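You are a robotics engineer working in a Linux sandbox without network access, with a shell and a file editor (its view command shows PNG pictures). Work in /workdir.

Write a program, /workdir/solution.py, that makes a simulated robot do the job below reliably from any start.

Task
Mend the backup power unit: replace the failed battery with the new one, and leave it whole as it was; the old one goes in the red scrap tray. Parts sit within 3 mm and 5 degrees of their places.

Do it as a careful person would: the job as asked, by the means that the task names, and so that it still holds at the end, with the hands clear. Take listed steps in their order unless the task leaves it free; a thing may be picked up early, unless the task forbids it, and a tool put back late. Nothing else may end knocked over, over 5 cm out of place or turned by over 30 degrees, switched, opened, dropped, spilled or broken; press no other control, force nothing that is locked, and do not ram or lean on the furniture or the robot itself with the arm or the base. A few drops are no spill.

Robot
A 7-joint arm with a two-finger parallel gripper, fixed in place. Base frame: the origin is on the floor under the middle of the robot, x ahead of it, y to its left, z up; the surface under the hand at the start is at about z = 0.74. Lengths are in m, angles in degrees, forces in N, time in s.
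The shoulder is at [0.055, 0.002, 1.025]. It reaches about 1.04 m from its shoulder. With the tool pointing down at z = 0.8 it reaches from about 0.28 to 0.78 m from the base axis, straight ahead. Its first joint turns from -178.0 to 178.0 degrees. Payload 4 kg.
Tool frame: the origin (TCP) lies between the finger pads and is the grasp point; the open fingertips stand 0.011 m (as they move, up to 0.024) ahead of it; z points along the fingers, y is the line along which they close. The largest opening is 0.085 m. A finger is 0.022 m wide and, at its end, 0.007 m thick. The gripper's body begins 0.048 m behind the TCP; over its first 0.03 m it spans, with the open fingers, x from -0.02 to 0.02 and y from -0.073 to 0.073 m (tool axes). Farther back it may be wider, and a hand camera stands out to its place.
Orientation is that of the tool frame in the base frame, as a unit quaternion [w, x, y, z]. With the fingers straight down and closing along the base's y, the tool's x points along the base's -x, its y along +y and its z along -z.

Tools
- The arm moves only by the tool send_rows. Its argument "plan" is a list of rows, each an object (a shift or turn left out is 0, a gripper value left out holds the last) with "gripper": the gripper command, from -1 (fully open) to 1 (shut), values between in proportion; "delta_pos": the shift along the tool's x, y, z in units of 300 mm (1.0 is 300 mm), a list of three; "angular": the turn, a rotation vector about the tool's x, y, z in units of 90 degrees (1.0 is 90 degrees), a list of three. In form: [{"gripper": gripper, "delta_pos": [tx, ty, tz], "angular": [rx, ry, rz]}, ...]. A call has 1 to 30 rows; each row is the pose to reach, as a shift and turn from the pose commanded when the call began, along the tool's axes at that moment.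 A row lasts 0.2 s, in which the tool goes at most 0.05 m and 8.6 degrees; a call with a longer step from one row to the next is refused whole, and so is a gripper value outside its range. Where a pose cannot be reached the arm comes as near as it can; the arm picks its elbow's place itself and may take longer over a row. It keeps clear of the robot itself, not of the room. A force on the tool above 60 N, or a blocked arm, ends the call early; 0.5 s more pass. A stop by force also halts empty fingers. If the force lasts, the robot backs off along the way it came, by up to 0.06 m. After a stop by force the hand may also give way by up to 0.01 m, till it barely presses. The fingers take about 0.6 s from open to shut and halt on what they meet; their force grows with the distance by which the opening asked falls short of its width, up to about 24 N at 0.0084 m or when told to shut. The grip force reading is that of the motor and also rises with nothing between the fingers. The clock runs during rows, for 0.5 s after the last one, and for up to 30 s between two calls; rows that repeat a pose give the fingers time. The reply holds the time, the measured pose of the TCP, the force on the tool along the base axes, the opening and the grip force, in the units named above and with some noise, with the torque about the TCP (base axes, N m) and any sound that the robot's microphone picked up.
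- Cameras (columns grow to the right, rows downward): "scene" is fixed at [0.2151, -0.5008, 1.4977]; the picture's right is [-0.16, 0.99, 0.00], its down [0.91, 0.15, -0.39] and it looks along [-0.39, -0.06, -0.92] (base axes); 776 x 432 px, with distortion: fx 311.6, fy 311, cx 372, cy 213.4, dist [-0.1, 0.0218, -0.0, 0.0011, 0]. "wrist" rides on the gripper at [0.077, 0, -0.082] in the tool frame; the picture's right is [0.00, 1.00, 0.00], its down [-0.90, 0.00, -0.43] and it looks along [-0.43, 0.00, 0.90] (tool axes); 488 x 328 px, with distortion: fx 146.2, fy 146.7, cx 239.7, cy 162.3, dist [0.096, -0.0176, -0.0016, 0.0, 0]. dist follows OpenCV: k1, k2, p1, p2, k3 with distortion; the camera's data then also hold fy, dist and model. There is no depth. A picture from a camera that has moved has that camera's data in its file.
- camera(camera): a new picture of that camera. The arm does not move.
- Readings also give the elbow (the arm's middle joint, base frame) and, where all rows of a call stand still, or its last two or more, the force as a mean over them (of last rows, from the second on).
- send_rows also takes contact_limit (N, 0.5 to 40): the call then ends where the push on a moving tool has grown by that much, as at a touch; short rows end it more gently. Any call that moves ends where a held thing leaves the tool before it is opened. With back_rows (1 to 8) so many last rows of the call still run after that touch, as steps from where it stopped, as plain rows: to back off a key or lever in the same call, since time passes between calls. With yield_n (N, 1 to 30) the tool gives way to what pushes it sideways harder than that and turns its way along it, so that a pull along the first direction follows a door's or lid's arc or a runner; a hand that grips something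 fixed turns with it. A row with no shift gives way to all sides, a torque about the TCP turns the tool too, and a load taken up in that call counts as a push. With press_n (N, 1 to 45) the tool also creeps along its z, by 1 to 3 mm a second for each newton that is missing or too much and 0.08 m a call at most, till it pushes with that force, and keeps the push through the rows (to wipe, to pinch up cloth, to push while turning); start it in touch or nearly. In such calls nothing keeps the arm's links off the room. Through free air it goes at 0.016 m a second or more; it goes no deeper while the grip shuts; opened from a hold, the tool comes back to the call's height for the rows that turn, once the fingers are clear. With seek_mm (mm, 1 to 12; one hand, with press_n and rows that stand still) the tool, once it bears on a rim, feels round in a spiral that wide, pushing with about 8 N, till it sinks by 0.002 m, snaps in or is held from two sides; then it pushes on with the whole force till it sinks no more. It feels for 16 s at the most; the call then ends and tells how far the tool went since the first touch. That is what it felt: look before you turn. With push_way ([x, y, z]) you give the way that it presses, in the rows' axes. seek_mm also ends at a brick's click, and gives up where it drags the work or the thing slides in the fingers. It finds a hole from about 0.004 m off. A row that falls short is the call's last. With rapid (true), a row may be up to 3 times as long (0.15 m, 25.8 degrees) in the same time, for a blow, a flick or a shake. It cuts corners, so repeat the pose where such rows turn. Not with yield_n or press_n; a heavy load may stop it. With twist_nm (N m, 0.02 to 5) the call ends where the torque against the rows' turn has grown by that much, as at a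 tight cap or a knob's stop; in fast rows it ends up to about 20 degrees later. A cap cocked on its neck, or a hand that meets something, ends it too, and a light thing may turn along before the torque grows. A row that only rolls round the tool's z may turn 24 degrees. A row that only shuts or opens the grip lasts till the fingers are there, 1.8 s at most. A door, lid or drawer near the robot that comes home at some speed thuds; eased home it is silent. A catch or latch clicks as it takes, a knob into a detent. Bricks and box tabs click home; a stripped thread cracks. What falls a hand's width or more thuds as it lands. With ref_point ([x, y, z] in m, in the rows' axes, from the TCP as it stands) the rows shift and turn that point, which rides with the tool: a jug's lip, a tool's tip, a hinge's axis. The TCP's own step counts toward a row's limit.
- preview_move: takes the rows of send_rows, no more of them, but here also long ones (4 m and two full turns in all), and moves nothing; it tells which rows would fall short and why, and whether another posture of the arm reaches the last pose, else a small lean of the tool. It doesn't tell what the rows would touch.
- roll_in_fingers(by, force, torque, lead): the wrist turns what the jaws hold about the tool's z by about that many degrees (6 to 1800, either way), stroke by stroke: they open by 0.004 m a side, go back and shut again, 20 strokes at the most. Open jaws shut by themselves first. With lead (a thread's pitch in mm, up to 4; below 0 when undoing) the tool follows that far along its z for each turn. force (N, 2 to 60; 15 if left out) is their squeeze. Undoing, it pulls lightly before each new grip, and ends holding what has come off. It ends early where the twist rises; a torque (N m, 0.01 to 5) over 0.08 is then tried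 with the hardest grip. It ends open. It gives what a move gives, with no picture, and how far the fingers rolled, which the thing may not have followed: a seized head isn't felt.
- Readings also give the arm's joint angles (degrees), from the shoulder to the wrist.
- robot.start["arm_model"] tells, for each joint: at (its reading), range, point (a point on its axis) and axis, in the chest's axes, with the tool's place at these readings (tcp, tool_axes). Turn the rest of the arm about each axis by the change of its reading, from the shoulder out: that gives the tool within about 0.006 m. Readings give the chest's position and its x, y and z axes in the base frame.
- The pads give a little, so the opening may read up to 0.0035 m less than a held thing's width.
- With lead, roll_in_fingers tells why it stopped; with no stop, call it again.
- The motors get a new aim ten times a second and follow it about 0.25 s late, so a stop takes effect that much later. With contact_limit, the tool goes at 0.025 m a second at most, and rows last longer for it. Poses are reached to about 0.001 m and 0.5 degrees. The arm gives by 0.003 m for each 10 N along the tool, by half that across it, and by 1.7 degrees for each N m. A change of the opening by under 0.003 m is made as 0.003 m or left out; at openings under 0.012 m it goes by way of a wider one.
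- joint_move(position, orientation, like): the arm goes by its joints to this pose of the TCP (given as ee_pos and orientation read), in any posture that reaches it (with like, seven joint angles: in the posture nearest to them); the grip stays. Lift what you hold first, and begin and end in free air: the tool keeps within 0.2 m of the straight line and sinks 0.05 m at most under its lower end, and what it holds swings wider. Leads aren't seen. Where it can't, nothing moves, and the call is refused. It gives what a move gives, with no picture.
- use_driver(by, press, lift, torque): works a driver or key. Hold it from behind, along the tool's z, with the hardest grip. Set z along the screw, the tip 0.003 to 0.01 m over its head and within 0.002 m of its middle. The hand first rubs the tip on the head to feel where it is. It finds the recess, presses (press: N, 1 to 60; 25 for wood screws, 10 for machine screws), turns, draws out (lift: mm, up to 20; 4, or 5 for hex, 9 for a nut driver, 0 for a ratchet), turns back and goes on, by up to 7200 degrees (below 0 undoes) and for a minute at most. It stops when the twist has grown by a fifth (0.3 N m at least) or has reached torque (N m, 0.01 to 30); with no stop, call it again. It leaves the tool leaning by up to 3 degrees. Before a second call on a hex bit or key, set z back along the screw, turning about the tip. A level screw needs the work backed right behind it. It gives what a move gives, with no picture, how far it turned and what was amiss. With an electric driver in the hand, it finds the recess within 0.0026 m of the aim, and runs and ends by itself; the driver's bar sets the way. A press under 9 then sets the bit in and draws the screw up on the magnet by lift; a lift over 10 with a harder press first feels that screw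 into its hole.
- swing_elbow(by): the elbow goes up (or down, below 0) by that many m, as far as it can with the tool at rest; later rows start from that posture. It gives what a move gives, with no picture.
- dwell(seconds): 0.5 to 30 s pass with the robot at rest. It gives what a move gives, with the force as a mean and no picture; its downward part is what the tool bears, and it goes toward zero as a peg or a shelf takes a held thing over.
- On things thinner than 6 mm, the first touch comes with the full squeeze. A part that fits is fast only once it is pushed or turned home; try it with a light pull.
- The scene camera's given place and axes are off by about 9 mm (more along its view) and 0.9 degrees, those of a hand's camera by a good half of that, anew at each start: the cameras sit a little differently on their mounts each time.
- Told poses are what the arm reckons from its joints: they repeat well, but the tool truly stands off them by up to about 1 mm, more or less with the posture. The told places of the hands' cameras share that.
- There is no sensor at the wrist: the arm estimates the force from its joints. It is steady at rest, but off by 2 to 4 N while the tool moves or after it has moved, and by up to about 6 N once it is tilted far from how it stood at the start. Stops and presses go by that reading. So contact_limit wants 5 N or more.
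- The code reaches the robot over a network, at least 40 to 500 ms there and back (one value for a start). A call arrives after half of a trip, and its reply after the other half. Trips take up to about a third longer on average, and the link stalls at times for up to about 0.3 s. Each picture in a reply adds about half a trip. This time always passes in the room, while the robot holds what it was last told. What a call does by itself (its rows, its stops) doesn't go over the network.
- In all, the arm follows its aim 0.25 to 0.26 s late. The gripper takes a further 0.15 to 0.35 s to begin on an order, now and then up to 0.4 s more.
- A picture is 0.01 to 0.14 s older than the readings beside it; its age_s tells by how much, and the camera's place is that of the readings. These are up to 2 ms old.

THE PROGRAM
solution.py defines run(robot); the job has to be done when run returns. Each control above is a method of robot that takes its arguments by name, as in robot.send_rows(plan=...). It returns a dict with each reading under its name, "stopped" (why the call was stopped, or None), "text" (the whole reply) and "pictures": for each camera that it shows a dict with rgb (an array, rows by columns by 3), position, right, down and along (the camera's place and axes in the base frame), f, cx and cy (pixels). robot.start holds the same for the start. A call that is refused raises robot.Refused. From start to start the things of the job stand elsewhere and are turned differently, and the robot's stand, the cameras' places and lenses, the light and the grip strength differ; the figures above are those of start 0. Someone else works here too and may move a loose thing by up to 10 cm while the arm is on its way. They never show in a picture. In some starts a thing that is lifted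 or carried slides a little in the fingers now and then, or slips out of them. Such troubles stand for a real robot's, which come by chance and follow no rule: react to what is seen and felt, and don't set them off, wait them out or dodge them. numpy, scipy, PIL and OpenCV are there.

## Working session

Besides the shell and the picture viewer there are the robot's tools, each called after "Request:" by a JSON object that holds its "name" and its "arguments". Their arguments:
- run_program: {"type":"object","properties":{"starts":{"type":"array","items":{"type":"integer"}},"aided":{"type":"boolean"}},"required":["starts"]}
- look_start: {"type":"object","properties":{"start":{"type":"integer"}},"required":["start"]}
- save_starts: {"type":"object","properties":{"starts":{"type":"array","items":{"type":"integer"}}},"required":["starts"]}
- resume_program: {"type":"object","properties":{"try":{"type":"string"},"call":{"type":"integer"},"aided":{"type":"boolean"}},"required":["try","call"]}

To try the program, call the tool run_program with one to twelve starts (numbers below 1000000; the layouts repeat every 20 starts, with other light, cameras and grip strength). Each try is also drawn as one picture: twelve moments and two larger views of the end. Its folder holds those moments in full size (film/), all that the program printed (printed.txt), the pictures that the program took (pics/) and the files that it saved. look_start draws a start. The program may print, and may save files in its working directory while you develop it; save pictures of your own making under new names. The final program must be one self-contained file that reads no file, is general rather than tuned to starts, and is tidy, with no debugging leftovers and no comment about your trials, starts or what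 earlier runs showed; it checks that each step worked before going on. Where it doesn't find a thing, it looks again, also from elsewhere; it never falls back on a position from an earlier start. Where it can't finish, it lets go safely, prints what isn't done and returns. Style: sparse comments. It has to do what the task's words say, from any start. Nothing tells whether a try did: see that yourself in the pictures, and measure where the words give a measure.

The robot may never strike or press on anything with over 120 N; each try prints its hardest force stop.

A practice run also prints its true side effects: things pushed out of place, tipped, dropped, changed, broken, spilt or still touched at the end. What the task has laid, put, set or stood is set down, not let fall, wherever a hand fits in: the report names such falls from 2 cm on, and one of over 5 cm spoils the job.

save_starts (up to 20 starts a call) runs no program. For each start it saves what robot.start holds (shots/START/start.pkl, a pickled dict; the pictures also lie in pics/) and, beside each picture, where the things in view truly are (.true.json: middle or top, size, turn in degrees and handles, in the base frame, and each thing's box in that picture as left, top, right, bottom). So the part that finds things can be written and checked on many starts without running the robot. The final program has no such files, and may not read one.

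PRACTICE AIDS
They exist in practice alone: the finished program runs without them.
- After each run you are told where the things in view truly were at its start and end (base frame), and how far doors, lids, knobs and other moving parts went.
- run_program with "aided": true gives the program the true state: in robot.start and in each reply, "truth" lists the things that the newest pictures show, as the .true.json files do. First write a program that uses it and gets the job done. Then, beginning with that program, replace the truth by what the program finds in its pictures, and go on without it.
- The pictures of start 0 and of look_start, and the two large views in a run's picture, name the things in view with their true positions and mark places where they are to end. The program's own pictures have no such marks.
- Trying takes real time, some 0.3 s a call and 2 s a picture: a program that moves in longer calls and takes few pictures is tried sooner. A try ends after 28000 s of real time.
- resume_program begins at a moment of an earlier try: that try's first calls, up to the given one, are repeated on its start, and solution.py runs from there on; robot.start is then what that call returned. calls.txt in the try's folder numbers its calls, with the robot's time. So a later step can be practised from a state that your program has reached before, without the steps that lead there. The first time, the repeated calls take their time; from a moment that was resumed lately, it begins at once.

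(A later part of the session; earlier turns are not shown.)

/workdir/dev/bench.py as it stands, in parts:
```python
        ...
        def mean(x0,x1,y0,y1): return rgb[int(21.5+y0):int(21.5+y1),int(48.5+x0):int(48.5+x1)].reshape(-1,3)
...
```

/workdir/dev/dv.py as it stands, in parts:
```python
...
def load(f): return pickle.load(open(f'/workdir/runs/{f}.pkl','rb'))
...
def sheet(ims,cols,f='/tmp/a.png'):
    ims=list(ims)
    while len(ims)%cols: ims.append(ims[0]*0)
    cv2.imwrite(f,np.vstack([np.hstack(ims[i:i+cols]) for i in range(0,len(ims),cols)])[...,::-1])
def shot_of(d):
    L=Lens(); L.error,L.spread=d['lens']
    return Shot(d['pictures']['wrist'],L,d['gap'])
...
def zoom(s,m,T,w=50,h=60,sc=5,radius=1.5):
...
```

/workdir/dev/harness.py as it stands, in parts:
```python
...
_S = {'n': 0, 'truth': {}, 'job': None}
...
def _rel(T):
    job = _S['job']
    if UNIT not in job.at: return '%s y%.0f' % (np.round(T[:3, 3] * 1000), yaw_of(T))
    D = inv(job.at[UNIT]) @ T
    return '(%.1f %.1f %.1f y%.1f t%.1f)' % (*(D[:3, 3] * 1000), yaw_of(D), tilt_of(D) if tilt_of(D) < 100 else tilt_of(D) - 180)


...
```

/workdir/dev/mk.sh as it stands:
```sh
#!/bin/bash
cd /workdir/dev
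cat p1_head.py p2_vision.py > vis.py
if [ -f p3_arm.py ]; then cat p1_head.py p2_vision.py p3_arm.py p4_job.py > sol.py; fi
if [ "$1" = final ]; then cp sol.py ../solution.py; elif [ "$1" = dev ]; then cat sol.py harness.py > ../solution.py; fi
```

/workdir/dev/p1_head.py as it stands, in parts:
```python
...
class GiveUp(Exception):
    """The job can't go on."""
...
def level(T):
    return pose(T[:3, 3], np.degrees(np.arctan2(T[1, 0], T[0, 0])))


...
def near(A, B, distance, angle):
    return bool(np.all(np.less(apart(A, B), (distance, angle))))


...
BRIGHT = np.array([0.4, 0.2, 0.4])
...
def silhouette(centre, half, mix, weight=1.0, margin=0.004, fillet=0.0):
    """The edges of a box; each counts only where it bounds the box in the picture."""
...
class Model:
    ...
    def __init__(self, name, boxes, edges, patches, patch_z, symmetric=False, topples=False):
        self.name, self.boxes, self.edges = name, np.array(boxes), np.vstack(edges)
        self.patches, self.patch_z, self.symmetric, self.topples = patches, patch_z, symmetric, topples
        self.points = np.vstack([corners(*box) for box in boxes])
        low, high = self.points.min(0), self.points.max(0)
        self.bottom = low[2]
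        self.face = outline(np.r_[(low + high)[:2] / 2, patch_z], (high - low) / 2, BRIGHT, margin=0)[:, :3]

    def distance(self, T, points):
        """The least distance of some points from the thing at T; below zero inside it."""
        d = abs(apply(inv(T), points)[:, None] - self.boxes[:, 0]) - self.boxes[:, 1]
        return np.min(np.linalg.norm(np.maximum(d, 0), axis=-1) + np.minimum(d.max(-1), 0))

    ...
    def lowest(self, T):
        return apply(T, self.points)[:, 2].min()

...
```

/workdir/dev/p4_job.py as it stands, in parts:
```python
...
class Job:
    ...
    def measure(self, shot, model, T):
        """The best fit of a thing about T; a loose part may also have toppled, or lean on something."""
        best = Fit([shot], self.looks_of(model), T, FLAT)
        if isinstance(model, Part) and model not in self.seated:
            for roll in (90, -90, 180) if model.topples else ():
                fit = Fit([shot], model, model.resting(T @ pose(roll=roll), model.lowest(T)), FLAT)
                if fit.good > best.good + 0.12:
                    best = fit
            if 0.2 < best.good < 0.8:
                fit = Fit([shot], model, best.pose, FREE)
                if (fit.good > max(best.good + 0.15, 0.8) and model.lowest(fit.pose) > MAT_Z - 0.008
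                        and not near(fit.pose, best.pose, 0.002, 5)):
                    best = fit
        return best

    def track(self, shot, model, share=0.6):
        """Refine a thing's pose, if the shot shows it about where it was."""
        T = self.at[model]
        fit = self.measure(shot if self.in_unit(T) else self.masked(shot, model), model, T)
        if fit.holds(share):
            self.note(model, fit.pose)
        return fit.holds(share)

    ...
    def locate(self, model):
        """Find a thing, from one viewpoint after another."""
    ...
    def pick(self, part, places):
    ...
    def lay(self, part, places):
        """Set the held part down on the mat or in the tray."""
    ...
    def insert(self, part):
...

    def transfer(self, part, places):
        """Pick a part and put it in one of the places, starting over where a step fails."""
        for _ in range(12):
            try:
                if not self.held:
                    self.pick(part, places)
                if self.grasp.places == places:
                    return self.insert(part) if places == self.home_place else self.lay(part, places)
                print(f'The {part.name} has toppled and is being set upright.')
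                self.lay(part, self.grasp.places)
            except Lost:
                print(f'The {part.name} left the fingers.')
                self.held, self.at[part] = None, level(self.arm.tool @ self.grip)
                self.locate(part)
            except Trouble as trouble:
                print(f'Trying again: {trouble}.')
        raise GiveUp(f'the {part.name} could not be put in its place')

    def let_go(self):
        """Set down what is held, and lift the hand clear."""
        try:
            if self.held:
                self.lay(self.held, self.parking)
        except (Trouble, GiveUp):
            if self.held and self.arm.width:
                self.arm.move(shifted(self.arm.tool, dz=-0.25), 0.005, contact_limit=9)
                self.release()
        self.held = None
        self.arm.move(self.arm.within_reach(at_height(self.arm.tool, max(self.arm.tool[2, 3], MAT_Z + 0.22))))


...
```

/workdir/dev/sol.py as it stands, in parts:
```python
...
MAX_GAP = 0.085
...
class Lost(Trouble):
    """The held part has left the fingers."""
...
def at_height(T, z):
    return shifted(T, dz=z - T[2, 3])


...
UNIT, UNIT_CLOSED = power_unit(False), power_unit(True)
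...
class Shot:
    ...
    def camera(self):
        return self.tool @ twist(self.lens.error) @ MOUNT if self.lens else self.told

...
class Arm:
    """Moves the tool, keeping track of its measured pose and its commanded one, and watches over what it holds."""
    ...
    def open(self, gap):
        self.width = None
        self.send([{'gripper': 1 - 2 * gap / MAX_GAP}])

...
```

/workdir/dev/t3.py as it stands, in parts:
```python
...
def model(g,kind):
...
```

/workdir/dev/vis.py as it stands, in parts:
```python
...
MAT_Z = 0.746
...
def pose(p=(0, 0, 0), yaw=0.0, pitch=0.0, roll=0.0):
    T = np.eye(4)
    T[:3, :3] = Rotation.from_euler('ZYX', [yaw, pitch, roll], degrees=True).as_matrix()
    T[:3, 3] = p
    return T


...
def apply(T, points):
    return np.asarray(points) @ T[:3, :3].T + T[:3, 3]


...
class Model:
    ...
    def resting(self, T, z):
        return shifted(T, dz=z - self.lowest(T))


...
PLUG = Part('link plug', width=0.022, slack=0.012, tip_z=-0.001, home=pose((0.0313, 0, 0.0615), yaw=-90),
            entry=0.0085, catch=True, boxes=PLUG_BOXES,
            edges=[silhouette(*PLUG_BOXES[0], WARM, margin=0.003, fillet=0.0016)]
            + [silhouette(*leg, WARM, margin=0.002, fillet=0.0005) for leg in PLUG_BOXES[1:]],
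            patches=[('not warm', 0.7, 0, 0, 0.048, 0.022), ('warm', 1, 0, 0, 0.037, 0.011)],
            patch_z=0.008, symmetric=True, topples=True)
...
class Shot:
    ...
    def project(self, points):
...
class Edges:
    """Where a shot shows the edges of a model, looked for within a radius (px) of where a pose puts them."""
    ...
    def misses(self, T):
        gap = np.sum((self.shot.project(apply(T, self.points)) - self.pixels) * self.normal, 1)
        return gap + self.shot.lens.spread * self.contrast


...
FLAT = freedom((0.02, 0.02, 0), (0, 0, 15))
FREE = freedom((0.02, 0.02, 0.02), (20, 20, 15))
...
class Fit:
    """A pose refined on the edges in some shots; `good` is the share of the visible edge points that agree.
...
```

```bash
cd /workdir/runs; for r in 25 26; do grep -n -B6 -A22 -m1 't1[12]\.[89]) err' 017_start$r/log.txt | cut -c1-190; echo; done
```

```text
55-  #36 t57 n22 cont=9 (131.2 125.2 35.2 y-90.0 t-0.2) F [-0.7, 1.1, 1.6] gap 0.0221 26.3 j3 4 j7 -22  stopped in row 22: the force on the tool changed by as much as was ask
56-  #37 shot 13 [-0.17 -0.01  0.27] [ 0.12  0.01 -0.01]
57-     grip good 0.76/11 dev 1.11 [ 0.    0.11 23.44] [   0.13   -0.05 -179.88] (131.0 125.4 12.1 y-90.1 t0.2) err(-0.9 0.0 1.1 y-0.1 T0)
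58-  #38 t58 n1  (131.2 125.2 35.2 y-90.0 t-0.2) F [-0.2, 1.0, 1.0] gap 0.034 0.0 j3 4 j7 -22  
59-  #39 t59 n4  (131.6 124.6 123.4 y-90.0 t0.0) F [0.6, -0.3, 0.0] gap 0.034 0.0 j3 6 j7 -23  
60-  #40 shot 14 [-0.24  0.1  -0.15] [ 0.07  0.13 -0.  ]
61:     track link plug True good 0.88/27 dev 1.34 (131.2 121.9 24.5 y-90.1 t12.9) err(1.7 -2.3 13.5 y-0.0 T0) !!!
62-== pick failed battery
63-     grasp [ 0.    0.   27.29] [  0.   0. 180.] 0.043 0.053 0.0s
64-  #41 t63 n13  (-0.8 -0.6 122.8 y-0.0 t-0.3) F [0.3, 1.6, 0.8] gap 0.0529 0.0 j3 -17 j7 73  
65-  #42 shot 15 [-0.12 -0.07  0.04] [ 0.04 -0.01  0.01]
66-     track power unit True good 1.00/79 dev 0.18 [447.6 -308.4 y44.87] err(-0.1 -0.2 0.0 y-0.1 T0)
67-  #43 t64 n2  (-0.7 0.1 122.7 y0.2 t-0.3) F [0.5, 1.3, 1.0] gap 0.0529 0.0 j3 -17 j7 73  
68-  #44 t67 n14 cont=12 (-0.3 -0.1 58.9 y0.2 t-0.3) F [-0.6, 0.7, 1.6] gap 0.0529 0.1 j3 -15 j7 72  
69-  #45 shot 16 [ 0.02 -0.16 -0.02] [ 0.03  0.02 -0.01]
70-     track failed battery True good 1.00/33 dev 0.16 (-0.9 -0.2 32.0 y0.0 t0.0) err(-0.9 -0.3 0.0 y-0.1 T0)
71-  #46 t68 n2  (-1.2 -0.0 59.2 y-0.2 t-0.3) F [0.1, 0.5, 0.5] gap 0.0529 0.0 j3 -15 j7 72  
72-  #47 t70 n1  (-1.2 -0.1 59.1 y-0.2 t-0.1) F [0.0, 0.8, 0.5] gap 0.0432 25.5 j3 -15 j7 72  
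73-  #48 t72 n7  (-1.0 0.1 93.3 y-0.2 t-0.1) F [-0.5, 0.2, -6.3] gap 0.0432 25.5 j3 -16 j7 72  
74-== lay failed battery
75-  #49 t73 n4  (-0.8 0.1 151.3 y-0.2 t-0.1) F [0.5, 0.3, -6.4] gap 0.0432 25.6 j3 -17 j7 74  
76-  #50 t76 n11  (253.2 0.7 150.6 y-0.2 t-0.1) F [-0.9, 0.4, -4.6] gap 0.0432 25.3 j3 -16 j7 50  
77-  #51 shot 17 [-0.34 -0.16 -0.05] [ 0.07 -0.    0.01]
78-     grip good 1.00/29 dev 0.79 [ 0.22  0.08 27.06] [  -0.14   -0.19 -179.96] (253.1 0.7 123.5 y-0.1 t0.1) err(-0.5 -0.3 -0.5 y-0.2 T0)
79-     track scrap tray True good 1.00/15 dev 0.58 (253.2 0.8 -0.0 y0.2 t0.0) err(-0.5 0.7 0.0 y0.1 T0)
80-  #52 t81 n21 cont=9 (253.1 0.1 56.9 y-0.2 t-0.1) F [-0.8, 0.2, 3.2] gap 0.0432 25.9 j3 -14 j7 48  
81-  #53 t83 n1  (253.3 -0.2 57.1 y-0.2 t-0.1) F [-0.1, 0.6, 0.6] gap 0.0536 0.1 j3 -14 j7 48  
82-  #54 t84 n3  (252.8 0.9 119.8 y-0.2 t-0.1) F [0.2, 0.1, 0.0] gap 0.0536 0.1 j3 -15 j7 49  
83-  #55 shot 18 [-0.03 -0.17  0.05] [ 0.05 -0.02 -0.01]

136-     track power unit True good 1.00/79 dev 0.17 [197.7 -484.9 y-0.07] err(-0.7 0.1 0.0 y-0.1 T0)
137-     track new battery True good 1.00/43 dev 0.20 (-1.2 -0.1 32.0 y0.3 t0.0) err(-1.5 0.0 0.0 y0.2 T0)
138-== pick link plug
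139-     grasp [ 0.    0.   23.26] [  0.   0. 180.] 0.022 0.034 0.0s
140-  #87 t147 n13  (130.0 127.1 123.6 y-89.5 t-0.2) F [1.0, 1.1, 1.2] gap 0.0335 0.2 j3 -0 j7 -36  
141-  #88 shot 28 [-0.62  0.23 -0.37] [-0.09 -0.07  0.07]
142:     track link plug True good 0.92/28 dev 1.33 (130.7 122.7 22.9 y-90.2 t11.8) err(-1.4 -2.4 11.9 y-0.3 T0) !!!
143-     grasp [ 0.    0.   23.26] [  0.   0. 180.] 0.022 0.034 0.0s
144-  #89 t148 n3  (130.5 128.0 123.1 y-90.0 t-11.4) F [-0.6, 0.6, 1.8] gap 0.0335 0.1 j3 6 j7 -48  
145-  #90 shot 29 [-0.01 -0.26  0.23] [-0.15  0.02  0.07]
146-     track link plug True good 0.87/26 dev 0.47 (130.8 122.6 22.9 y-90.5 t11.8) err(-1.4 -2.4 11.9 y-0.6 T0) !!!
147-  #91 t150 n2  (130.4 127.9 123.0 y-90.5 t-11.9) F [0.0, 2.4, 4.0] gap 0.0335 0.0 j3 7 j7 -49  
148-  #92 t154 n17 cont=12 (130.9 127.6 45.5 y-90.5 t-11.9) F [1.7, 1.5, 2.1] gap 0.0335 0.0 j3 8 j7 -51  
149-  #93 shot 30 [-0.24 -0.04 -0.05] [-0.13 -0.02  0.04]
150-     track link plug True good 1.00/30 dev 0.51 (131.2 126.7 10.6 y-90.2 t2.1) err(-0.9 1.7 -0.4 y-0.3 T0)
151-Trying again: the link plug is not where the hand came down.
152-== pick link plug
153-     grasp [ 0.    0.   23.26] [  0.   0. 180.] 0.022 0.034 0.0s
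154-  #94 t155 n3  (131.5 127.3 123.3 y-90.5 t-11.9) F [1.7, 2.5, 1.7] gap 0.0335 0.0 j3 6 j7 -50  
155-  #95 t156 n3  (132.0 127.6 123.1 y-90.1 t-1.9) F [-0.3, 0.8, 1.9] gap 0.0335 0.0 j3 0 j7 -39  
156-  #96 shot 31 [-0.43 -0.19  0.07] [-0.09  0.1   0.01]
157-     track link plug True good 0.87/26 dev 0.41 (130.8 127.0 10.6 y-89.7 t2.1) err(-1.4 1.9 -0.4 y0.2 T0)
158-  #97 t158 n2  (131.0 127.4 122.5 y-89.8 t-2.1) F [0.9, 1.6, 3.1] gap 0.0335 0.1 j3 0 j7 -39  
159-  #98 t162 n19 cont=12 (130.6 127.8 33.7 y-89.8 t-2.1) F [0.8, 0.1, 3.7] gap 0.0335 0.2 j3 1 j7 -39  
160-  #99 shot 32 [-0.15  0.05  0.14] [-0.04  0.09  0.03]
161-     track link plug True good 0.90/28 dev 0.35 (131.2 127.9 10.6 y-90.0 t2.1) err(-1.0 2.9 -0.4 y-0.1 T0) !!!
162-  #100 t163 n2  (131.6 128.8 34.1 y-89.8 t-2.1) F [1.4, 1.5, 2.6] gap 0.0335 0.1 j3 1 j7 -39  
163-  #101 t164 n1  (131.6 128.7 34.2 y-90.4 t-2.1) F [0.4, 1.5, 3.2] gap 0.0224 28.6 j3 1 j7 -40  
164-  #102 t166 n5  (131.2 128.4 55.2 y-90.4 t-2.1) F [1.6, 0.9, 1.4] gap 0.022 29.1 j3 2 j7 -39  
```

```bash
cd /workdir/dev; cat > t17.py <<'E'
from dv import *
ims=[]
for f in ('017_start25/s014','017_start26/s028','017_start26/s032','017_start29/s014'):
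    d=load(f); s=shot_of(d); t=[t for t in d['truth'] if 'plug' in t['name']][0]
    G=PLUG.resting(pose(t['centre'],t['yaw']+90),MAT_Z)
    fit=Fit([s],PLUG,G,FLAT); print(f,fit.good,(fit.pose-G)[:3,3]*1000)
    ims.append(zoom(s,PLUG,fit.pose,w=40,h=60,sc=5))
sheet(ims,4)
E
python t17.py
```

```text
017_start25/s014 0.7629870129870132 [-1.65  0.8   0.  ]
017_start26/s028 0.7402597402597405 [-1.52  1.74 -0.  ]
017_start26/s032 0.9697986577181209 [-0.91  0.7   0.  ]
017_start29/s014 0.931818181818182 [-0.16  1.08 -0.  ]
```

View /tmp/a.png

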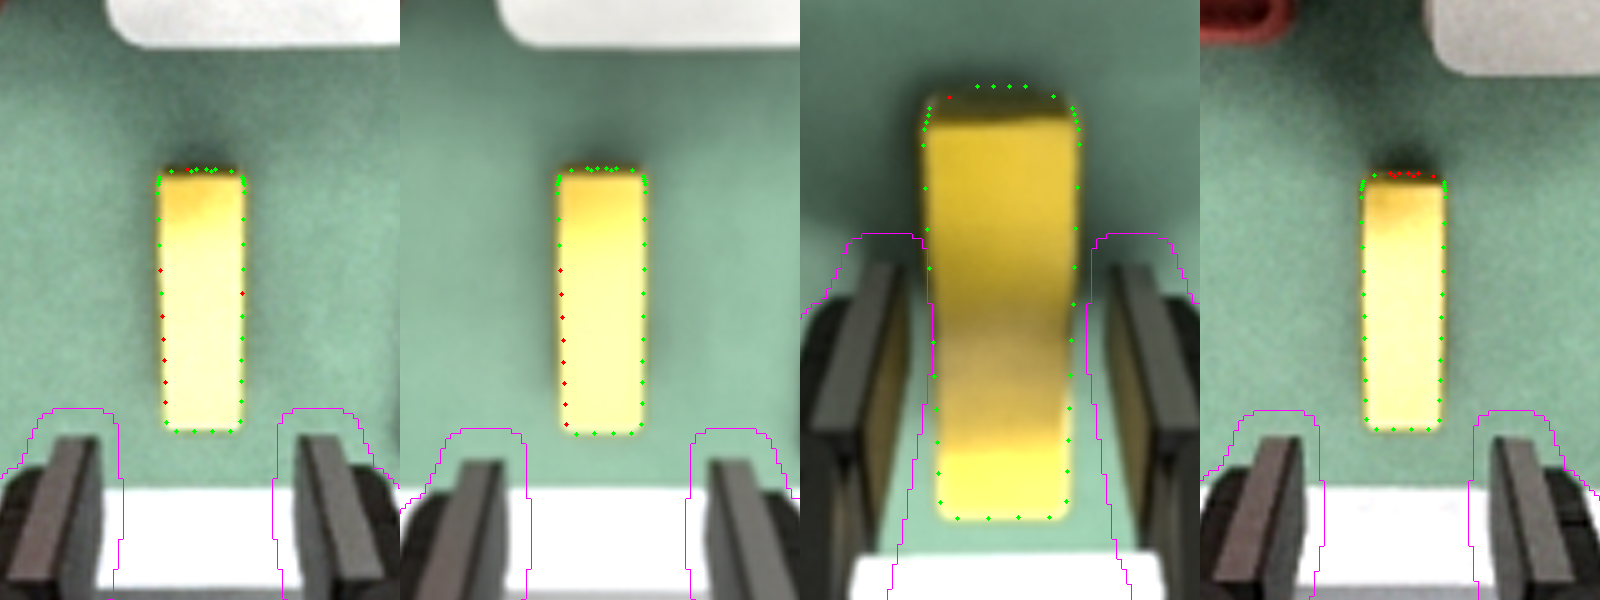

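```bash
cd /workdir/dev; cat > t18.py <<'E'
from dv import *
for f in sorted(glob.glob('/workdir/runs/01[237]_*/s*.pkl')):
    d=pickle.load(open(f,'rb'))
    t=[t for t in d['truth'] or [] if 'plug' in t['name']]
    if not t or t[0]['tilt']>5 or d['held'] or 'link plug' not in d['at'] or t[0]['centre'][2]>0.77: continue
    s=shot_of(d); G=PLUG.resting(pose(t[0]['centre'],t[0]['yaw']+90),MAT_Z)
    if np.linalg.norm(s.tool[:2,3]-G[:2,3])>0.02 or s.tool[2,3]-G[2,3]<0.05: continue
    fit=Fit([s],PLUG,G,FLAT); e=Edges(s,PLUG,fit.pose,2); r=e.misses(fit.pose)
    top=(e.points[:,2]>0.008)&(abs(e.points[:,0])<0.033)
    a,b=r[top&(e.points[:,1]>0)].mean(),r[top&(e.points[:,1]<0)].mean()
    c=s.project(apply(fit.pose,(0,0,0.011))).astype(int)
    print(f[-20:-4],'good %.2f sides %.2f spread %.2f contrast %.2f'%(fit.good,(a+b)/2,s.lens.spread,e.contrast[top].mean()),d['pictures']['wrist']['rgb'][c[1],c[0]],d['pictures']['wrist']['rgb'][c[1],c[0]+25])
E
python t18.py | sort -k5 -n | awk 'NR%2'
```

```text
017_start26/s014 good 0.71 sides -0.92 spread 0.62 contrast 0.21 [255 255 168] [152 189 151]
017_start26/s028 good 0.74 sides -0.77 spread 0.62 contrast 0.23 [255 255 154] [146 182 145]
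017_start20/s028 good 0.77 sides -0.69 spread 0.14 contrast 0.27 [228 230 176] [118 146 123]
012_start23/s032 good 0.74 sides -0.63 spread 0.72 contrast 0.27 [252 255 168] [127 158 129]
017_start25/s025 good 0.90 sides -0.58 spread 0.36 contrast 0.28 [253 244 141] [129 155 122]
017_start25/s028 good 0.86 sides -0.55 spread 0.36 contrast 0.30 [245 231 137] [119 145 112]
017_start26/s031 good 1.00 sides -0.51 spread 0.62 contrast 0.26 [255 255 140] [133 166 132]
/013_start5/s013 good 0.98 sides -0.42 spread 0.28 contrast 0.29 [255 246 140] [120 154 129]
017_start21/s015 good 0.93 sides -0.36 spread 0.45 contrast 0.30 [255 230 134] [109 133 107]
012_start13/s013 good 0.92 sides -0.31 spread 0.89 contrast 0.28 [231 219 133] [100 133 111]
017_start26/s029 good 1.00 sides -0.30 spread 0.62 contrast 0.28 [254 222 100] [123 155 123]
012_start10/s019 good 0.94 sides -0.29 spread 0.61 contrast 0.29 [248 220 119] [115 146 123]
/013_start2/s014 good 0.92 sides -0.27 spread 0.73 contrast 0.28 [255 253 150] [113 152 129]
013_start12/s026 good 1.00 sides -0.26 spread 0.27 contrast 0.29 [255 241 145] [110 142 118]
012_start19/s030 good 0.95 sides -0.24 spread 0.85 contrast 0.29 [255 235 129] [121 155 137]
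017_start27/s014 good 0.94 sides -0.22 spread 0.80 contrast 0.30 [253 237 155] [110 144 131]
017_start30/s026 good 0.92 sides -0.21 spread 0.40 contrast 0.33 [203 172  82] [ 88 110  89]
017_start30/s014 good 0.92 sides -0.20 spread 0.40 contrast 0.33 [212 180  85] [ 92 116  93]
017_start28/s013 good 0.96 sides -0.19 spread 0.80 contrast 0.30 [255 209 103] [109 130 103]
013_start12/s015 good 0.94 sides -0.18 spread 0.27 contrast 0.30 [244 221 131] [101 132 110]
017_start24/s013 good 0.92 sides -0.17 spread 0.28 contrast 0.30 [248 219 106] [108 143 116]
012_start10/s031 good 0.92 sides -0.15 spread 0.61 contrast 0.28 [255 230 125] [121 155 130]
012_start16/s030 good 0.92 sides -0.14 spread 0.59 contrast 0.30 [235 218 126] [ 98 135 124]
/012_start7/s014 good 0.92 sides -0.12 spread 0.24 contrast 0.32 [224 199 113] [100 130 116]
012_start17/s012 good 0.93 sides -0.11 spread 0.44 contrast 0.30 [227 197 104] [ 95 121  99]
017_start22/s028 good 0.92 sides -0.10 spread 0.42 contrast 0.32 [254 220 124] [105 133 113]
017_start31/s013 good 0.92 sides -0.09 spread 0.39 contrast 0.31 [253 227 126] [101 134 113]
017_start22/s025 good 0.92 sides -0.08 spread 0.42 contrast 0.31 [248 216 120] [107 138 119]
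012_start11/s026 good 0.99 sides -0.06 spread 0.47 contrast 0.30 [248 239 125] [110 157 128]
017_start27/s031 good 0.95 sides nan spread 0.80 contrast 0.21 [194 166  62] [223 194  66]/workdir/dev/t18.py:10: RuntimeWarning: Mean of empty slice.
  a,b=r[top&(e.points[:,1]>0)].mean(),r[top&(e.points[:,1]<0)].mean()
numpy/_core/_methods.py:144: RuntimeWarning: invalid value encountered in scalar divide
  ret = ret.dtype.type(ret / rcount)
```

```bash
cd /workdir/dev; python - <<'E'
s=open('p4_job.py').read()
old=s[s.index("            if 0.2 < best.good < 0.8:"):s.index("    def track(")]
new='''            if 0.2 < best.good < 0.8:
                fit = Fit([shot], model, best.pose, FREE)
                if fit.good > max(best.good + 0.15, 0.8) and self.propped(model, fit.pose) and not near(fit.pose, best.pose, 0.002, 5):
                    best = fit
        return best

    def propped(self, model, T):
        return model.lowest(T) > MAT_Z - 0.008 and any(other.distance(U, apply(T, model.frame)) < 0.005
                                                       for other, U in self.at.items() if other is not model)

'''
s=s.replace(old,new)
old=s[s.index("    def transfer("):s.index("    def let_go(")]
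new='''    def transfer(self, part, places):
        """Pick a part and put it in one of the places, starting over where a step fails."""
        for attempt in range(12):
            try:
                if not self.held:
                    if attempt % 3 == 2 and part not in self.seated:
                        self.locate(part)
                    self.pick(part, places)
                if self.grasp.places == places:
                    return self.insert(part) if places == self.home_place else self.lay(part, places)
                print(f'The {part.name} has toppled and is being set upright.')
                self.lay(part, self.grasp.places)
            except Lost:
                print(f'The {part.name} left the fingers.')
                self.held, self.at[part] = None, level(self.arm.tool @ self.grip)
                self.locate(part)
            except Trouble as trouble:
                print(f'Trying again: {trouble}.')
        raise GiveUp(f'the {part.name} could not be put in its place')

'''
s=s.replace(old,new)
open('p4_job.py','w').write(s)
s=open('p1_head.py').read()
s=s.replace('''        low, high = self.points.min(0), self.points.max(0)
''','''        self.frame = np.vstack([silhouette(*box, BRIGHT, margin=0)[:, :3] for box in self.boxes])
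        low, high = self.points.min(0), self.points.max(0)
''')
open('p1_head.py','w').write(s)
E
./mk.sh dev; cd ../runs; grep -n -B8 -A14 'left the fingers' 017_start30/log.txt 017_start26/log.txt -h | grep -v ' shot ' | cut -c1-180; grep -n 'track cover' 017_start26/log.txt
```

```text
154-  #95 t193 n19 cont=12 (0.1 135.7 34.8 y-0.2 t-0.3) F [0.3, -1.3, 2.2] gap 0.0368 0.0 j3 -11 j7 79  
156-     track cover True good 0.97/28 dev 0.23 (-1.0 135.5 14.0 y-0.1 t0.0) err(-1.0 -0.6 0.0 y-0.2 T0)
157-  #97 t195 n2  (-1.0 135.9 35.1 y-0.2 t-0.3) F [0.1, -0.7, 2.3] gap 0.0368 0.1 j3 -11 j7 79  
158-  #98 t197 n1  (-0.9 135.8 35.2 y-0.2 t-0.2) F [0.0, -0.7, 2.1] gap 0.016 29.7 j3 -11 j7 79  
159-  #99 t199 n5  (-0.4 135.5 53.3 y-0.2 t-0.2) F [-0.8, -0.7, -0.3] gap 0.016 30.0 j3 -12 j7 79  
160-== insert cover
161-  #100 t201 n5  (-0.1 135.3 133.7 y-0.2 t-0.2) F [-0.5, 1.0, 0.0] gap 0.0 24.3 j3 -14 j7 81 thud stopped in row 5: the held thing left the tool; the commanded pose is 
162:The cover left the fingers.
163-== locate cover
164-  #101 t202 n3  (-0.8 136.0 174.4 y-0.2 t-0.2) F [0.0, 0.6, 0.2] gap 0.0 24.5 j3 -15 j7 82  
165-  #102 t206 n13  (0.4 134.1 200.2 y-89.2 t-0.2) F [0.1, 0.3, 0.8] gap 0.0853 0.1 j3 7 j7 4  
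167-     spot cover True 0.2s ('(0.4 135.0 14.0 y-0.1 t0.0)', 'err(0.4 0.1 0.0 y-0.2 T0)')
168-== pick cover
169-     grasp [ 0.    0.   21.45] [  0.   0. 180.] 0.016 0.036000000000000004 0.0s
170-  #104 t210 n13  (0.9 135.0 123.4 y-0.1 t-0.2) F [0.1, 1.2, 0.7] gap 0.0356 0.1 j3 -14 j7 80  
172-     track cover True good 1.00/35 dev 0.31 (0.3 135.6 14.0 y-0.2 t0.0) err(-0.2 0.4 0.0 y-0.3 T0)
173-  #106 t213 n2  (0.9 135.0 123.3 y-0.2 t-0.2) F [0.1, 1.1, 0.7] gap 0.0356 0.0 j3 -14 j7 80  
174-  #107 t218 n19 cont=12 (0.0 136.0 35.1 y-0.1 t-0.1) F [0.5, 0.7, 1.5] gap 0.0356 0.1 j3 -11 j7 78  
176-     track cover True good 1.00/29 dev 0.22 (0.2 135.5 14.0 y-0.1 t0.0) err(-0.1 0.3 0.0 y-0.2 T0)
--
93-  #60 t99 n15 cont=12 (-173.5 -42.1 53.3 y134.9 t-0.3) F [0.7, 2.3, 2.4] gap 0.0536 0.1 j3 27 j7 -111  
95-     track new battery True good 1.00/43 dev 0.14 (-173.4 -41.7 26.0 y134.8 t0.0) err(-0.9 0.5 0.0 y-0.2 T0)
96-  #62 t101 n1  (-173.5 -41.9 53.8 y134.9 t-0.0) F [-1.0, 0.8, 2.6] gap 0.0428 28.4 j3 27 j7 -111  
97-  #63 t103 n7  (-174.0 -41.8 87.4 y134.9 t-0.0) F [0.7, 2.2, -3.8] gap 0.0428 28.8 j3 29 j7 -112  
98-== insert new battery
99-  #64 t105 n5  (-173.8 -41.9 151.8 y134.9 t-0.1) F [1.4, 2.2, -3.1] gap 0.0428 29.0 j3 30 j7 -115  
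100-  #65 t106 n23  (-148.4 -39.7 152.1 y165.8 t-0.0) F [0.7, 1.2, 0.9] gap 0.0 23.4 j3 23 j7 -91 thud stopped in row 5: the held thing left the tool; the commanded pose is 
101:The new battery left the fingers.
102-== locate new battery
103-  #66 t108 n3  (-148.1 -39.7 197.6 y165.8 t-0.1) F [0.5, 0.8, 2.9] gap 0.0 23.4 j3 24 j7 -92  
104-  #67 t111 n15  (-148.7 -39.6 199.7 y-91.1 t-0.2) F [1.0, 1.8, 0.4] gap 0.0852 0.0 j3 -1 j7 -0  
106-     spot new battery True 0.8s ('(-160.3 -43.0 26.0 y152.3 t0.0)', 'err(-0.7 0.2 -0.0 y0.2 T0)')
107-== pick new battery
108-     grasp [ 0.    0.   27.29] [  0.   0. 180.] 0.043 0.053 0.0s
109-  #69 t116 n17  (-160.4 -42.8 123.2 y152.4 t-0.2) F [1.9, 1.8, 2.6] gap 0.0532 0.1 j3 27 j7 -99  
111-     track new battery True good 1.00/43 dev 0.21 (-160.0 -43.1 26.0 y152.1 t0.0) err(-0.4 0.1 -0.0 y-0.0 T0)
112-  #71 t120 n15 cont=12 (-159.8 -43.0 53.3 y151.8 t-0.2) F [-0.3, 2.7, 3.2] gap 0.0532 0.2 j3 25 j7 -97  
114-     track new battery True good 1.00/43 dev 0.14 (-159.9 -43.0 26.0 y152.0 t0.0) err(-0.3 0.1 0.0 y-0.1 T0)
115-  #73 t122 n1  (-159.7 -43.0 53.8 y151.8 t-0.2) F [1.6, 3.9, 1.3] gap 0.0432 28.9 j3 25 j7 -97  
36:     track cover True good 1.00/36 dev 0.32 (-1.8 133.7 14.0 y-0.5 t0.0) err(-1.2 -0.2 0.0 y-0.5 T0)
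189:     track cover True good 1.00/36 dev 0.32 (-1.7 133.8 14.0 y-0.4 t0.0) err(-0.9 -0.2 0.0 y-0.5 T0)
192:     track cover True good 0.87/26 dev 0.29 (-1.8 133.8 14.0 y-0.5 t0.0) err(-0.9 -0.3 0.0 y-0.6 T0)
214:     track cover True good 0.64/22 dev 0.38 (0.6 3.1 84.0 y-0.4 t0.0) err(-0.8 2.9 0.0 y-0.5 T0) !!!
```

```bash
cd /workdir/dev; cat > scenB.py <<'E'


# ======== scenario: open the fingers in mid-carry, to exercise the recovery ========
_rng = np.random.default_rng()
_P = {'cover': P_COVER, 'link plug': P_PLUG, 'failed battery': P_OLD, 'new battery': P_NEW}
_send = Arm.send
def _send2(self, plan, end=None, **options):
    job = _S['job']
    if self.width and job.held and end is not None and not options and np.linalg.norm(end[:2, 3] - self.aim[:2, 3]) > 0.06 and _rng.random() < _P[job.held.name]:
        _P[job.held.name] *= 0.6
        over = [i for i, row in enumerate(plan) if UNIT.distance(job.at[UNIT], at_height(self.aim @ pose(np.array(row['delta_pos']) * 0.3), MAT_Z + 0.07)[None, :3, 3]) < 0.05]
        if over:
            k = max(int(_rng.choice(over)) - 1, 0)
            rows = [dict(r) for r in plan[:k + 3]]
            for r in rows[k:]: r['gripper'] = 1 - 2 * min(self.width + 0.02, MAX_GAP) / MAX_GAP
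            self.width = None
            _send(self, rows); self.aim = self.tool
            reply = job.robot.camera(camera='wrist')
            if _S['truth'][job.held][2] == _S['n']: print('DROP', job.held.name, _rel(_S['truth'][job.held][0]), 'tilt', _S['truth'][job.held][1], 'shot', _S['n'])
            else: print('DROP', job.held.name, 'unseen', 'shot', _S['n'])
            raise Lost('dropped')
    return _send(self, plan, end, **options)
Arm.send = _send2
E
cat > mkB.sh <<'E'
#!/bin/bash
cd /workdir/dev; ./mk.sh; (cat sol.py harness.py; echo "P_COVER, P_PLUG, P_OLD, P_NEW = $1, $2, $3, $4"; cat scenB.py) > ../solution.py
E
chmod +x mkB.sh; ./mkB.sh 0.7 0.7 0.7 0.7
```

```text
(no output)
```

Request:
{"name": "run_program", "arguments": {"starts": [0,1,2,3,4,5,6,7,8,9], "aided": true}}

```text
start 0: the program ran to its end; ended at 68 s after 40 calls; force stops 0; side effects: none; picture: runs/018_start0/film.png
truly, at the start (base frame, m): new battery middle [-0.012, -0.455, 0.772], turned 95.0 degrees; battery cover middle [0.099, -0.535, 0.83], turned -180.0 degrees; red scrap tray top [0.352, -0.535, 0.75], turned 0.0 degrees
truly, at the end (base frame, m): new battery middle [-0.012, -0.455, 0.772], turned 95.0 degrees; battery link plug middle [0.13, -0.535, 0.807], turned -180.0 degrees; battery cover middle [0.118, -0.454, 0.797], turned 180.0 degrees; failed battery middle [0.098, -0.535, 0.778], turned -180.0 degrees; red scrap tray top [0.352, -0.535, 0.75], turned 0.0 degrees; red scrap tray middle [0.352, -0.535, 0.758], turned 180.0 degrees; backup power unit middle [0.138, -0.535, 0.784], turned -180.0 degrees; green job board middle [0.12, -0.495, 0.743], turned 180.0 degrees; backup power leaflet middle [0.183, -0.848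, 0.873], turned 173.0 degrees
DROP cover (18.8 81.9 51.0 y-179.9 t0.0) tilt 68 shot 7
The cover left the fingers.
Stopped: the cover is nowhere to be seen. Not done: take the cover off; pull the link plug; put the failed battery in the tray; put the new battery in; put the link plug back; put the cover back.

start 1: the program ran to its end; ended at 391 s after 240 calls; force stops 0; side effects: none; picture: runs/018_start1/film.png
truly, at the start (base frame, m): new battery middle [0.056, -0.552, 0.772], turned 106.0 degrees; battery cover middle [0.249, -0.535, 0.83], turned -180.0 degrees; red scrap tray top [0.502, -0.535, 0.75], turned 0.0 degrees; backup power unit middle [0.288, -0.535, 0.784], turned -180.0 degrees; green job board middle [0.27, -0.495, 0.743], turned -180.0 degrees
truly, at the end (base frame, m): new battery middle [0.056, -0.552, 0.772], turned 106.0 degrees; battery link plug middle [0.399, -0.409, 0.757], turned 0.0 degrees; battery cover middle [0.248, -0.401, 0.76], turned -180.0 degrees; failed battery middle [0.518, -0.519, 0.798], turned 49.0 degrees; red scrap tray top [0.495, -0.534, 0.75], turned -1.0 degrees; red scrap tray middle [0.495, -0.534, 0.758], turned 179.0 degrees; backup power unit middle [0.287, -0.535, 0.784], turned 180.0 degrees; green job board middle [0.27, -0.495, 0.743], turned 180.0 degrees; backup power leaflet middle [0.367, -0.825, 0.873], turned 165.0 degrees
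DROP cover (2.9 29.8 90.0 y-179.2 t0.0) tilt 0 shot 7
The cover left the fingers.
The cover left the fingers.
DROP link plug (34.2 18.9 78.0 y179.8 t0.0) tilt 83 shot 20
The link plug left the fingers.
The link plug has toppled and is being set upright.
DROP link plug (44.2 18.9 78.0 y177.8 t0.0) tilt 82 shot 26
The link plug left the fingers.
The link plug has toppled and is being set upright.
DROP link plug (148.6 130.5 11.0 y62.8 t0.0) tilt 90 shot 32
The link plug left the fingers.
The link plug has toppled and is being set upright.
The link plug has toppled and is being set upright.
The link plug has toppled and is being set upright.
The failed battery left the fingers.
DROP failed battery (71.4 -7.4 102.0 y0.9 t0.0) tilt 0 shot 60
The failed battery left the fingers.
DROP failed battery (268.4 16.4 52.0 y-131.1 t0.0) tilt 90 shot 65
The failed battery left the fingers.
Stopped: the failed battery is nowhere to be seen. Not done: put the failed battery in the tray; put the new battery in; put the link plug back; put the cover back.

start 2: the program ran to its end; ended at 72 s after 43 calls; force stops 0; side effects: none; picture: runs/018_start2/film.png
truly, at the start (base frame, m): new battery middle [0.243, -0.381, 0.772], turned 25.0 degrees; battery cover middle [0.448, -0.308, 0.83], turned -135.0 degrees; red scrap tray top [0.627, -0.129, 0.75], turned 45.0 degrees; red scrap tray middle [0.627, -0.129, 0.758], turned -135.0 degrees
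truly, at the end (base frame, m): new battery middle [0.243, -0.381, 0.772], turned 25.0 degrees; battery link plug middle [0.47, -0.286, 0.807], turned -135.0 degrees; battery cover middle [0.396, -0.243, 0.797], turned -135.0 degrees; failed battery middle [0.448, -0.309, 0.778], turned -135.0 degrees; red scrap tray top [0.627, -0.129, 0.75], turned 45.0 degrees; red scrap tray middle [0.627, -0.129, 0.758], turned -135.0 degrees; backup power unit middle [0.476, -0.281, 0.784], turned -135.0 degrees; backup power leaflet middle [0.692, -0.414, 0.873], turned -139.0 degrees; green job board middle [0.435, -0.265, 0.743], turned -135.0 degrees
DROP cover (7.8 100.5 52.0 y-178.9 t0.0) tilt 85 shot 7
The cover left the fingers.
Stopped: the cover is nowhere to be seen. Not done: take the cover off; pull the link plug; put the failed battery in the tray; put the new battery in; put the link plug back; put the cover back.

start 3: the program ran to its end; ended at 135 s after 84 calls; force stops 0; side effects: none; picture: runs/018_start3/film.png
truly, at the start (base frame, m): new battery middle [0.291, -0.332, 0.772], turned -75.0 degrees; battery cover middle [0.413, -0.273, 0.83], turned -135.0 degrees; red scrap tray top [0.592, -0.094, 0.75], turned 45.0 degrees; backup power unit middle [0.44, -0.246, 0.784], turned -135.0 degrees; green job board middle [0.399, -0.23, 0.743], turned -135.0 degrees; red scrap tray middle [0.592, -0.094, 0.758], turned -135.0 degrees; backup power leaflet middle [0.721, -0.409, 0.873], turned -124.0 degrees
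truly, at the end (base frame, m): new battery middle [0.291, -0.332, 0.772], turned -75.0 degrees; battery link plug middle [0.446, -0.064, 0.757], turned -135.0 degrees; battery cover middle [0.345, -0.15, 0.76], turned -135.0 degrees; failed battery middle [0.408, -0.275, 0.802], turned -135.0 degrees; red scrap tray top [0.592, -0.094, 0.75], turned 45.0 degrees; red scrap tray middle [0.592, -0.094, 0.758], turned -135.0 degrees; backup power unit middle [0.44, -0.246, 0.784], turned -135.0 degrees; green job board middle [0.399, -0.23, 0.743], turned -135.0 degrees; backup power leaflet middle [0.721, -0.409, 0.873], turned -124.0 degrees
DROP cover (13.7 20.3 90.0 y179.9 t0.0) tilt 0 shot 7
The cover left the fingers.
DROP failed battery (-5.5 2.6 56.0 y-0.1 t0.0) tilt 54 shot 22
The failed battery left the fingers.
Stopped: the failed battery is nowhere to be seen. Not done: put the failed battery in the tray; put the new battery in; put the link plug back; put the cover back.

start 4: the program ran to its end; ended at 586 s after 257 calls; force stops 0; side effects: none; picture: runs/018_start4/film.png
truly, at the start (base frame, m): new battery middle [0.046, -0.684, 0.772], turned 12.0 degrees; battery cover middle [0.249, -0.635, 0.83], turned -180.0 degrees; red scrap tray top [0.502, -0.635, 0.75], turned 0.0 degrees; green job board middle [0.27, -0.595, 0.743], turned -180.0 degrees; backup power unit middle [0.288, -0.635, 0.784], turned -180.0 degrees
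truly, at the end (base frame, m): new battery middle [0.046, -0.684, 0.772], turned 12.0 degrees; battery link plug middle [0.249, -0.567, 0.761], turned -92.0 degrees; battery cover middle [0.252, -0.501, 0.76], turned -180.0 degrees; failed battery middle [0.248, -0.635, 0.778], turned -180.0 degrees; red scrap tray top [0.502, -0.635, 0.75], turned 0.0 degrees; backup power unit middle [0.288, -0.635, 0.784], turned -180.0 degrees; green job board middle [0.27, -0.595, 0.743], turned 180.0 degrees; backup power leaflet middle [0.273, -0.916, 0.873], turned 168.0 degrees; red scrap tray middle [0.502, -0.635, 0.758], turned 180.0 degrees
DROP cover (3.3 41.1 90.0 y-179.0 t0.0) tilt 0 shot 7
The cover left the fingers.
DROP link plug (98.9 100.3 11.0 y-106.0 t0.0) tilt 180 shot 16
The link plug left the fingers.
The link plug has toppled and is being set upright.
The link plug has toppled and is being set upright.
DROP link plug (1.9 72.2 17.0 y-9.0 t0.0) tilt 155 shot 26
The link plug left the fingers.
Trying again: the link plug does not stay in sight.
Trying again: the link plug does not stay in sight.
Trying again: the link plug does not stay in sight.
Trying again: the link plug does not stay in sight.
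Trying again: the link plug does not stay in sight.
Trying again: the link plug does not stay in sight.
Trying again: the link plug does not stay in sight.
Trying again: the link plug does not stay in sight.
Trying again: the link plug does not stay in sight.
Stopped: the link plug could not be put in its place. Not done: pull the link plug; put the failed battery in the tray; put the new battery in; put the link plug back; put the cover back.

start 5: the program ran to its end; ended at 361 s after 188 calls; force stops 0; side effects: none; picture: runs/018_start5/film.png
truly, at the start (base frame, m): new battery middle [0.25, -0.424, 0.772], turned -111.0 degrees; battery cover middle [0.448, -0.308, 0.83], turned -135.0 degrees; red scrap tray top [0.627, -0.129, 0.75], turned 45.0 degrees; green job board middle [0.435, -0.265, 0.743], turned -135.0 degrees; backup power unit middle [0.476, -0.281, 0.784], turned -135.0 degrees
truly, at the end (base frame, m): new battery middle [0.367, -0.393, 0.8], turned -135.0 degrees; battery link plug middle [0.465, -0.113, 0.757], turned -135.0 degrees; battery cover middle [0.352, -0.214, 0.76], turned -135.0 degrees; failed battery middle [0.628, -0.129, 0.776], turned -135.0 degrees; red scrap tray top [0.627, -0.129, 0.75], turned 45.0 degrees; backup power unit middle [0.476, -0.281, 0.784], turned -135.0 degrees; green job board middle [0.435, -0.265, 0.743], turned -135.0 degrees; backup power leaflet middle [0.753, -0.408, 0.873], turned -142.0 degrees; red scrap tray middle [0.627, -0.129, 0.758], turned -135.0 degrees
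DROP failed battery (112.6 -14.6 102.0 y2.6 t0.0) tilt 0 shot 17
The failed battery left the fingers.
DROP new battery (-116.4 -1.6 54.0 y1.6 t0.0) tilt 54 shot 25
The new battery left the fingers.
Trying again: the new battery is not where the hand came down.
Trying again: the new battery is not where the hand came down.
Trying again: the new battery is not where the hand came down.
Trying again: the new battery is not where the hand came down.
Trying again: the new battery is not where the hand came down.
Trying again: the new battery is not where the hand came down.
Trying again: the new battery is not where the hand came down.
Trying again: the new battery is not where the hand came down.
Trying again: the new battery is not where the hand came down.
Trying again: the new battery is not where the hand came down.
Trying again: the new battery is not where the hand came down.
Stopped: the new battery could not be put in its place. Not done: put the new battery in; put the link plug back; put the cover back.

start 6: the program ran to its end; ended at 187 s after 133 calls; force stops 0; side effects: none; picture: runs/018_start6/film.png
truly, at the start (base frame, m): new battery middle [0.025, -0.527, 0.772], turned -45.0 degrees; battery cover middle [0.199, -0.485, 0.83], turned -180.0 degrees; red scrap tray top [0.452, -0.485, 0.75], turned 0.0 degrees; backup power unit middle [0.238, -0.485, 0.784], turned -180.0 degrees; green job board middle [0.22, -0.445, 0.743], turned -180.0 degrees; red scrap tray middle [0.452, -0.485, 0.758], turned -180.0 degrees
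truly, at the end (base frame, m): new battery middle [0.025, -0.527, 0.772], turned -45.0 degrees; battery link plug middle [0.248, -0.48, 0.806], turned 180.0 degrees; battery cover middle [0.199, -0.35, 0.76], turned 179.0 degrees; failed battery middle [0.198, -0.485, 0.778], turned -180.0 degrees; red scrap tray top [0.452, -0.485, 0.75], turned 0.0 degrees; backup power unit middle [0.237, -0.485, 0.784], turned 180.0 degrees; green job board middle [0.22, -0.445, 0.743], turned 180.0 degrees; red scrap tray middle [0.452, -0.485, 0.758], turned 180.0 degrees; backup power leaflet middle [0.28, -0.781, 0.873], turned 171.0 degrees
DROP cover (2.0 18.3 89.0 y179.5 t0.0) tilt 3 shot 9
The cover left the fingers.
DROP link plug (49.7 5.7 60.0 y-89.5 t0.0) tilt 19 shot 18
The link plug left the fingers.
Trying again: the link plug is not where the hand came down.
Trying again: the link plug is not where the hand came down.
Trying again: the link plug is not where the hand came down.
Trying again: the link plug is not where the hand came down.
Trying again: the link plug is not where the hand came down.
Trying again: the link plug is not where the hand came down.
Trying again: the link plug is not where the hand came down.
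Trying again: the link plug is not where the hand came down.
Trying again: the link plug is not where the hand came down.
Trying again: the link plug is not where the hand came down.
Trying again: the link plug is not where the hand came down.
Stopped: the link plug could not be put in its place. Not done: pull the link plug; put the failed battery in the tray; put the new battery in; put the link plug back; put the cover back.

start 7: the program ran to its end; ended at 71 s after 40 calls; force stops 0; side effects: none; picture: runs/018_start7/film.png
truly, at the start (base frame, m): new battery middle [0.353, -0.429, 0.772], turned 92.0 degrees; battery cover middle [0.448, -0.308, 0.83], turned -135.0 degrees; red scrap tray top [0.627, -0.13, 0.75], turned 45.0 degrees; backup power unit middle [0.475, -0.281, 0.784], turned -135.0 degrees; green job board middle [0.435, -0.265, 0.743], turned -135.0 degrees; red scrap tray middle [0.627, -0.13, 0.758], turned -135.0 degrees
truly, at the end (base frame, m): new battery middle [0.353, -0.429, 0.772], turned 92.0 degrees; battery link plug middle [0.47, -0.286, 0.807], turned -135.0 degrees; battery cover middle [0.386, -0.254, 0.797], turned -134.0 degrees; failed battery middle [0.448, -0.309, 0.778], turned -135.0 degrees; red scrap tray top [0.627, -0.13, 0.75], turned 45.0 degrees; red scrap tray middle [0.627, -0.13, 0.758], turned -135.0 degrees; backup power unit middle [0.475, -0.281, 0.784], turned -135.0 degrees; backup power leaflet middle [0.744, -0.436, 0.873], turned -137.0 degrees; green job board middle [0.435, -0.265, 0.743], turned -135.0 degrees
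DROP cover (-5.0 82.1 51.0 y-179.1 t0.0) tilt 68 shot 7
The cover left the fingers.
Stopped: the cover is nowhere to be seen. Not done: take the cover off; pull the link plug; put the failed battery in the tray; put the new battery in; put the link plug back; put the cover back.

start 8: the program ran to its end; ended at 87 s after 49 calls; force stops 0; side effects: none; picture: runs/018_start8/film.png
truly, at the start (base frame, m): new battery middle [0.415, -0.579, 0.772], turned -66.0 degrees; battery cover middle [0.554, -0.414, 0.83], turned -135.0 degrees; red scrap tray top [0.733, -0.236, 0.75], turned 45.0 degrees; red scrap tray middle [0.733, -0.236, 0.758], turned -135.0 degrees
truly, at the end (base frame, m): new battery middle [0.415, -0.579, 0.772], turned -66.0 degrees; battery link plug middle [0.576, -0.393, 0.807], turned -135.0 degrees; battery cover middle [0.501, -0.351, 0.797], turned -135.0 degrees; failed battery middle [0.554, -0.415, 0.778], turned -135.0 degrees; red scrap tray top [0.733, -0.236, 0.75], turned 45.0 degrees; red scrap tray middle [0.733, -0.236, 0.758], turned -135.0 degrees; backup power unit middle [0.582, -0.387, 0.784], turned -135.0 degrees; green job board middle [0.541, -0.371, 0.743], turned -135.0 degrees; backup power leaflet middle [0.746, -0.607, 0.873], turned -138.0 degrees
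DROP cover (7.5 83.3 51.0 y-179.5 t0.0) tilt 66 shot 11
The cover left the fingers.
Stopped: the cover is nowhere to be seen. Not done: take the cover off; pull the link plug; put the failed battery in the tray; put the new battery in; put the link plug back; put the cover back.

start 9: the program ran to its end; ended at 490 s after 250 calls; force stops 0; side effects: none; picture: runs/018_start9/film.png
truly, at the start (base frame, m): new battery middle [0.247, -0.417, 0.772], turned 77.0 degrees; battery cover middle [0.448, -0.308, 0.83], turned -135.0 degrees; red scrap tray top [0.627, -0.13, 0.75], turned 45.0 degrees; red scrap tray middle [0.627, -0.13, 0.758], turned -135.0 degrees; backup power unit middle [0.475, -0.281, 0.784], turned -135.0 degrees; green job board middle [0.435, -0.265, 0.743], turned -135.0 degrees
truly, at the end (base frame, m): new battery middle [0.247, -0.417, 0.772], turned 77.0 degrees; battery link plug middle [0.45, -0.356, 0.808], turned 135.0 degrees; battery cover middle [0.353, -0.213, 0.76], turned -135.0 degrees; failed battery middle [0.448, -0.309, 0.778], turned -135.0 degrees; red scrap tray top [0.627, -0.13, 0.75], turned 45.0 degrees; backup power unit middle [0.475, -0.281, 0.784], turned -135.0 degrees; green job board middle [0.435, -0.265, 0.743], turned -135.0 degrees; backup power leaflet middle [0.648, -0.498, 0.873], turned -141.0 degrees; red scrap tray middle [0.627, -0.13, 0.758], turned -135.0 degrees
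DROP link plug (36.4 16.0 78.0 y179.8 t0.0) tilt 86 shot 14
The link plug left the fingers.
Trying again: the link plug is not where the hand came down.
The link plug has toppled and is being set upright.
DROP link plug (-33.8 -34.0 62.0 y-179.2 t0.0) tilt 135 shot 25
The link plug left the fingers.
Trying again: the link plug is not where the hand came down.
Trying again: the link plug is not where the hand came down.
Trying again: the link plug does not stay in sight.
Trying again: the link plug does not stay in sight.
Trying again: the link plug is not where the hand came down.
Trying again: the link plug is not where the hand came down.
Trying again: the link plug is not where the hand came down.
Trying again: the link plug is not where the hand came down.
Trying again: the link plug does not stay in sight.
Stopped: the link plug could not be put in its place. Not done: pull the link plug; put the failed battery in the tray; put the new battery in; put the link plug back; put the cover back.
```

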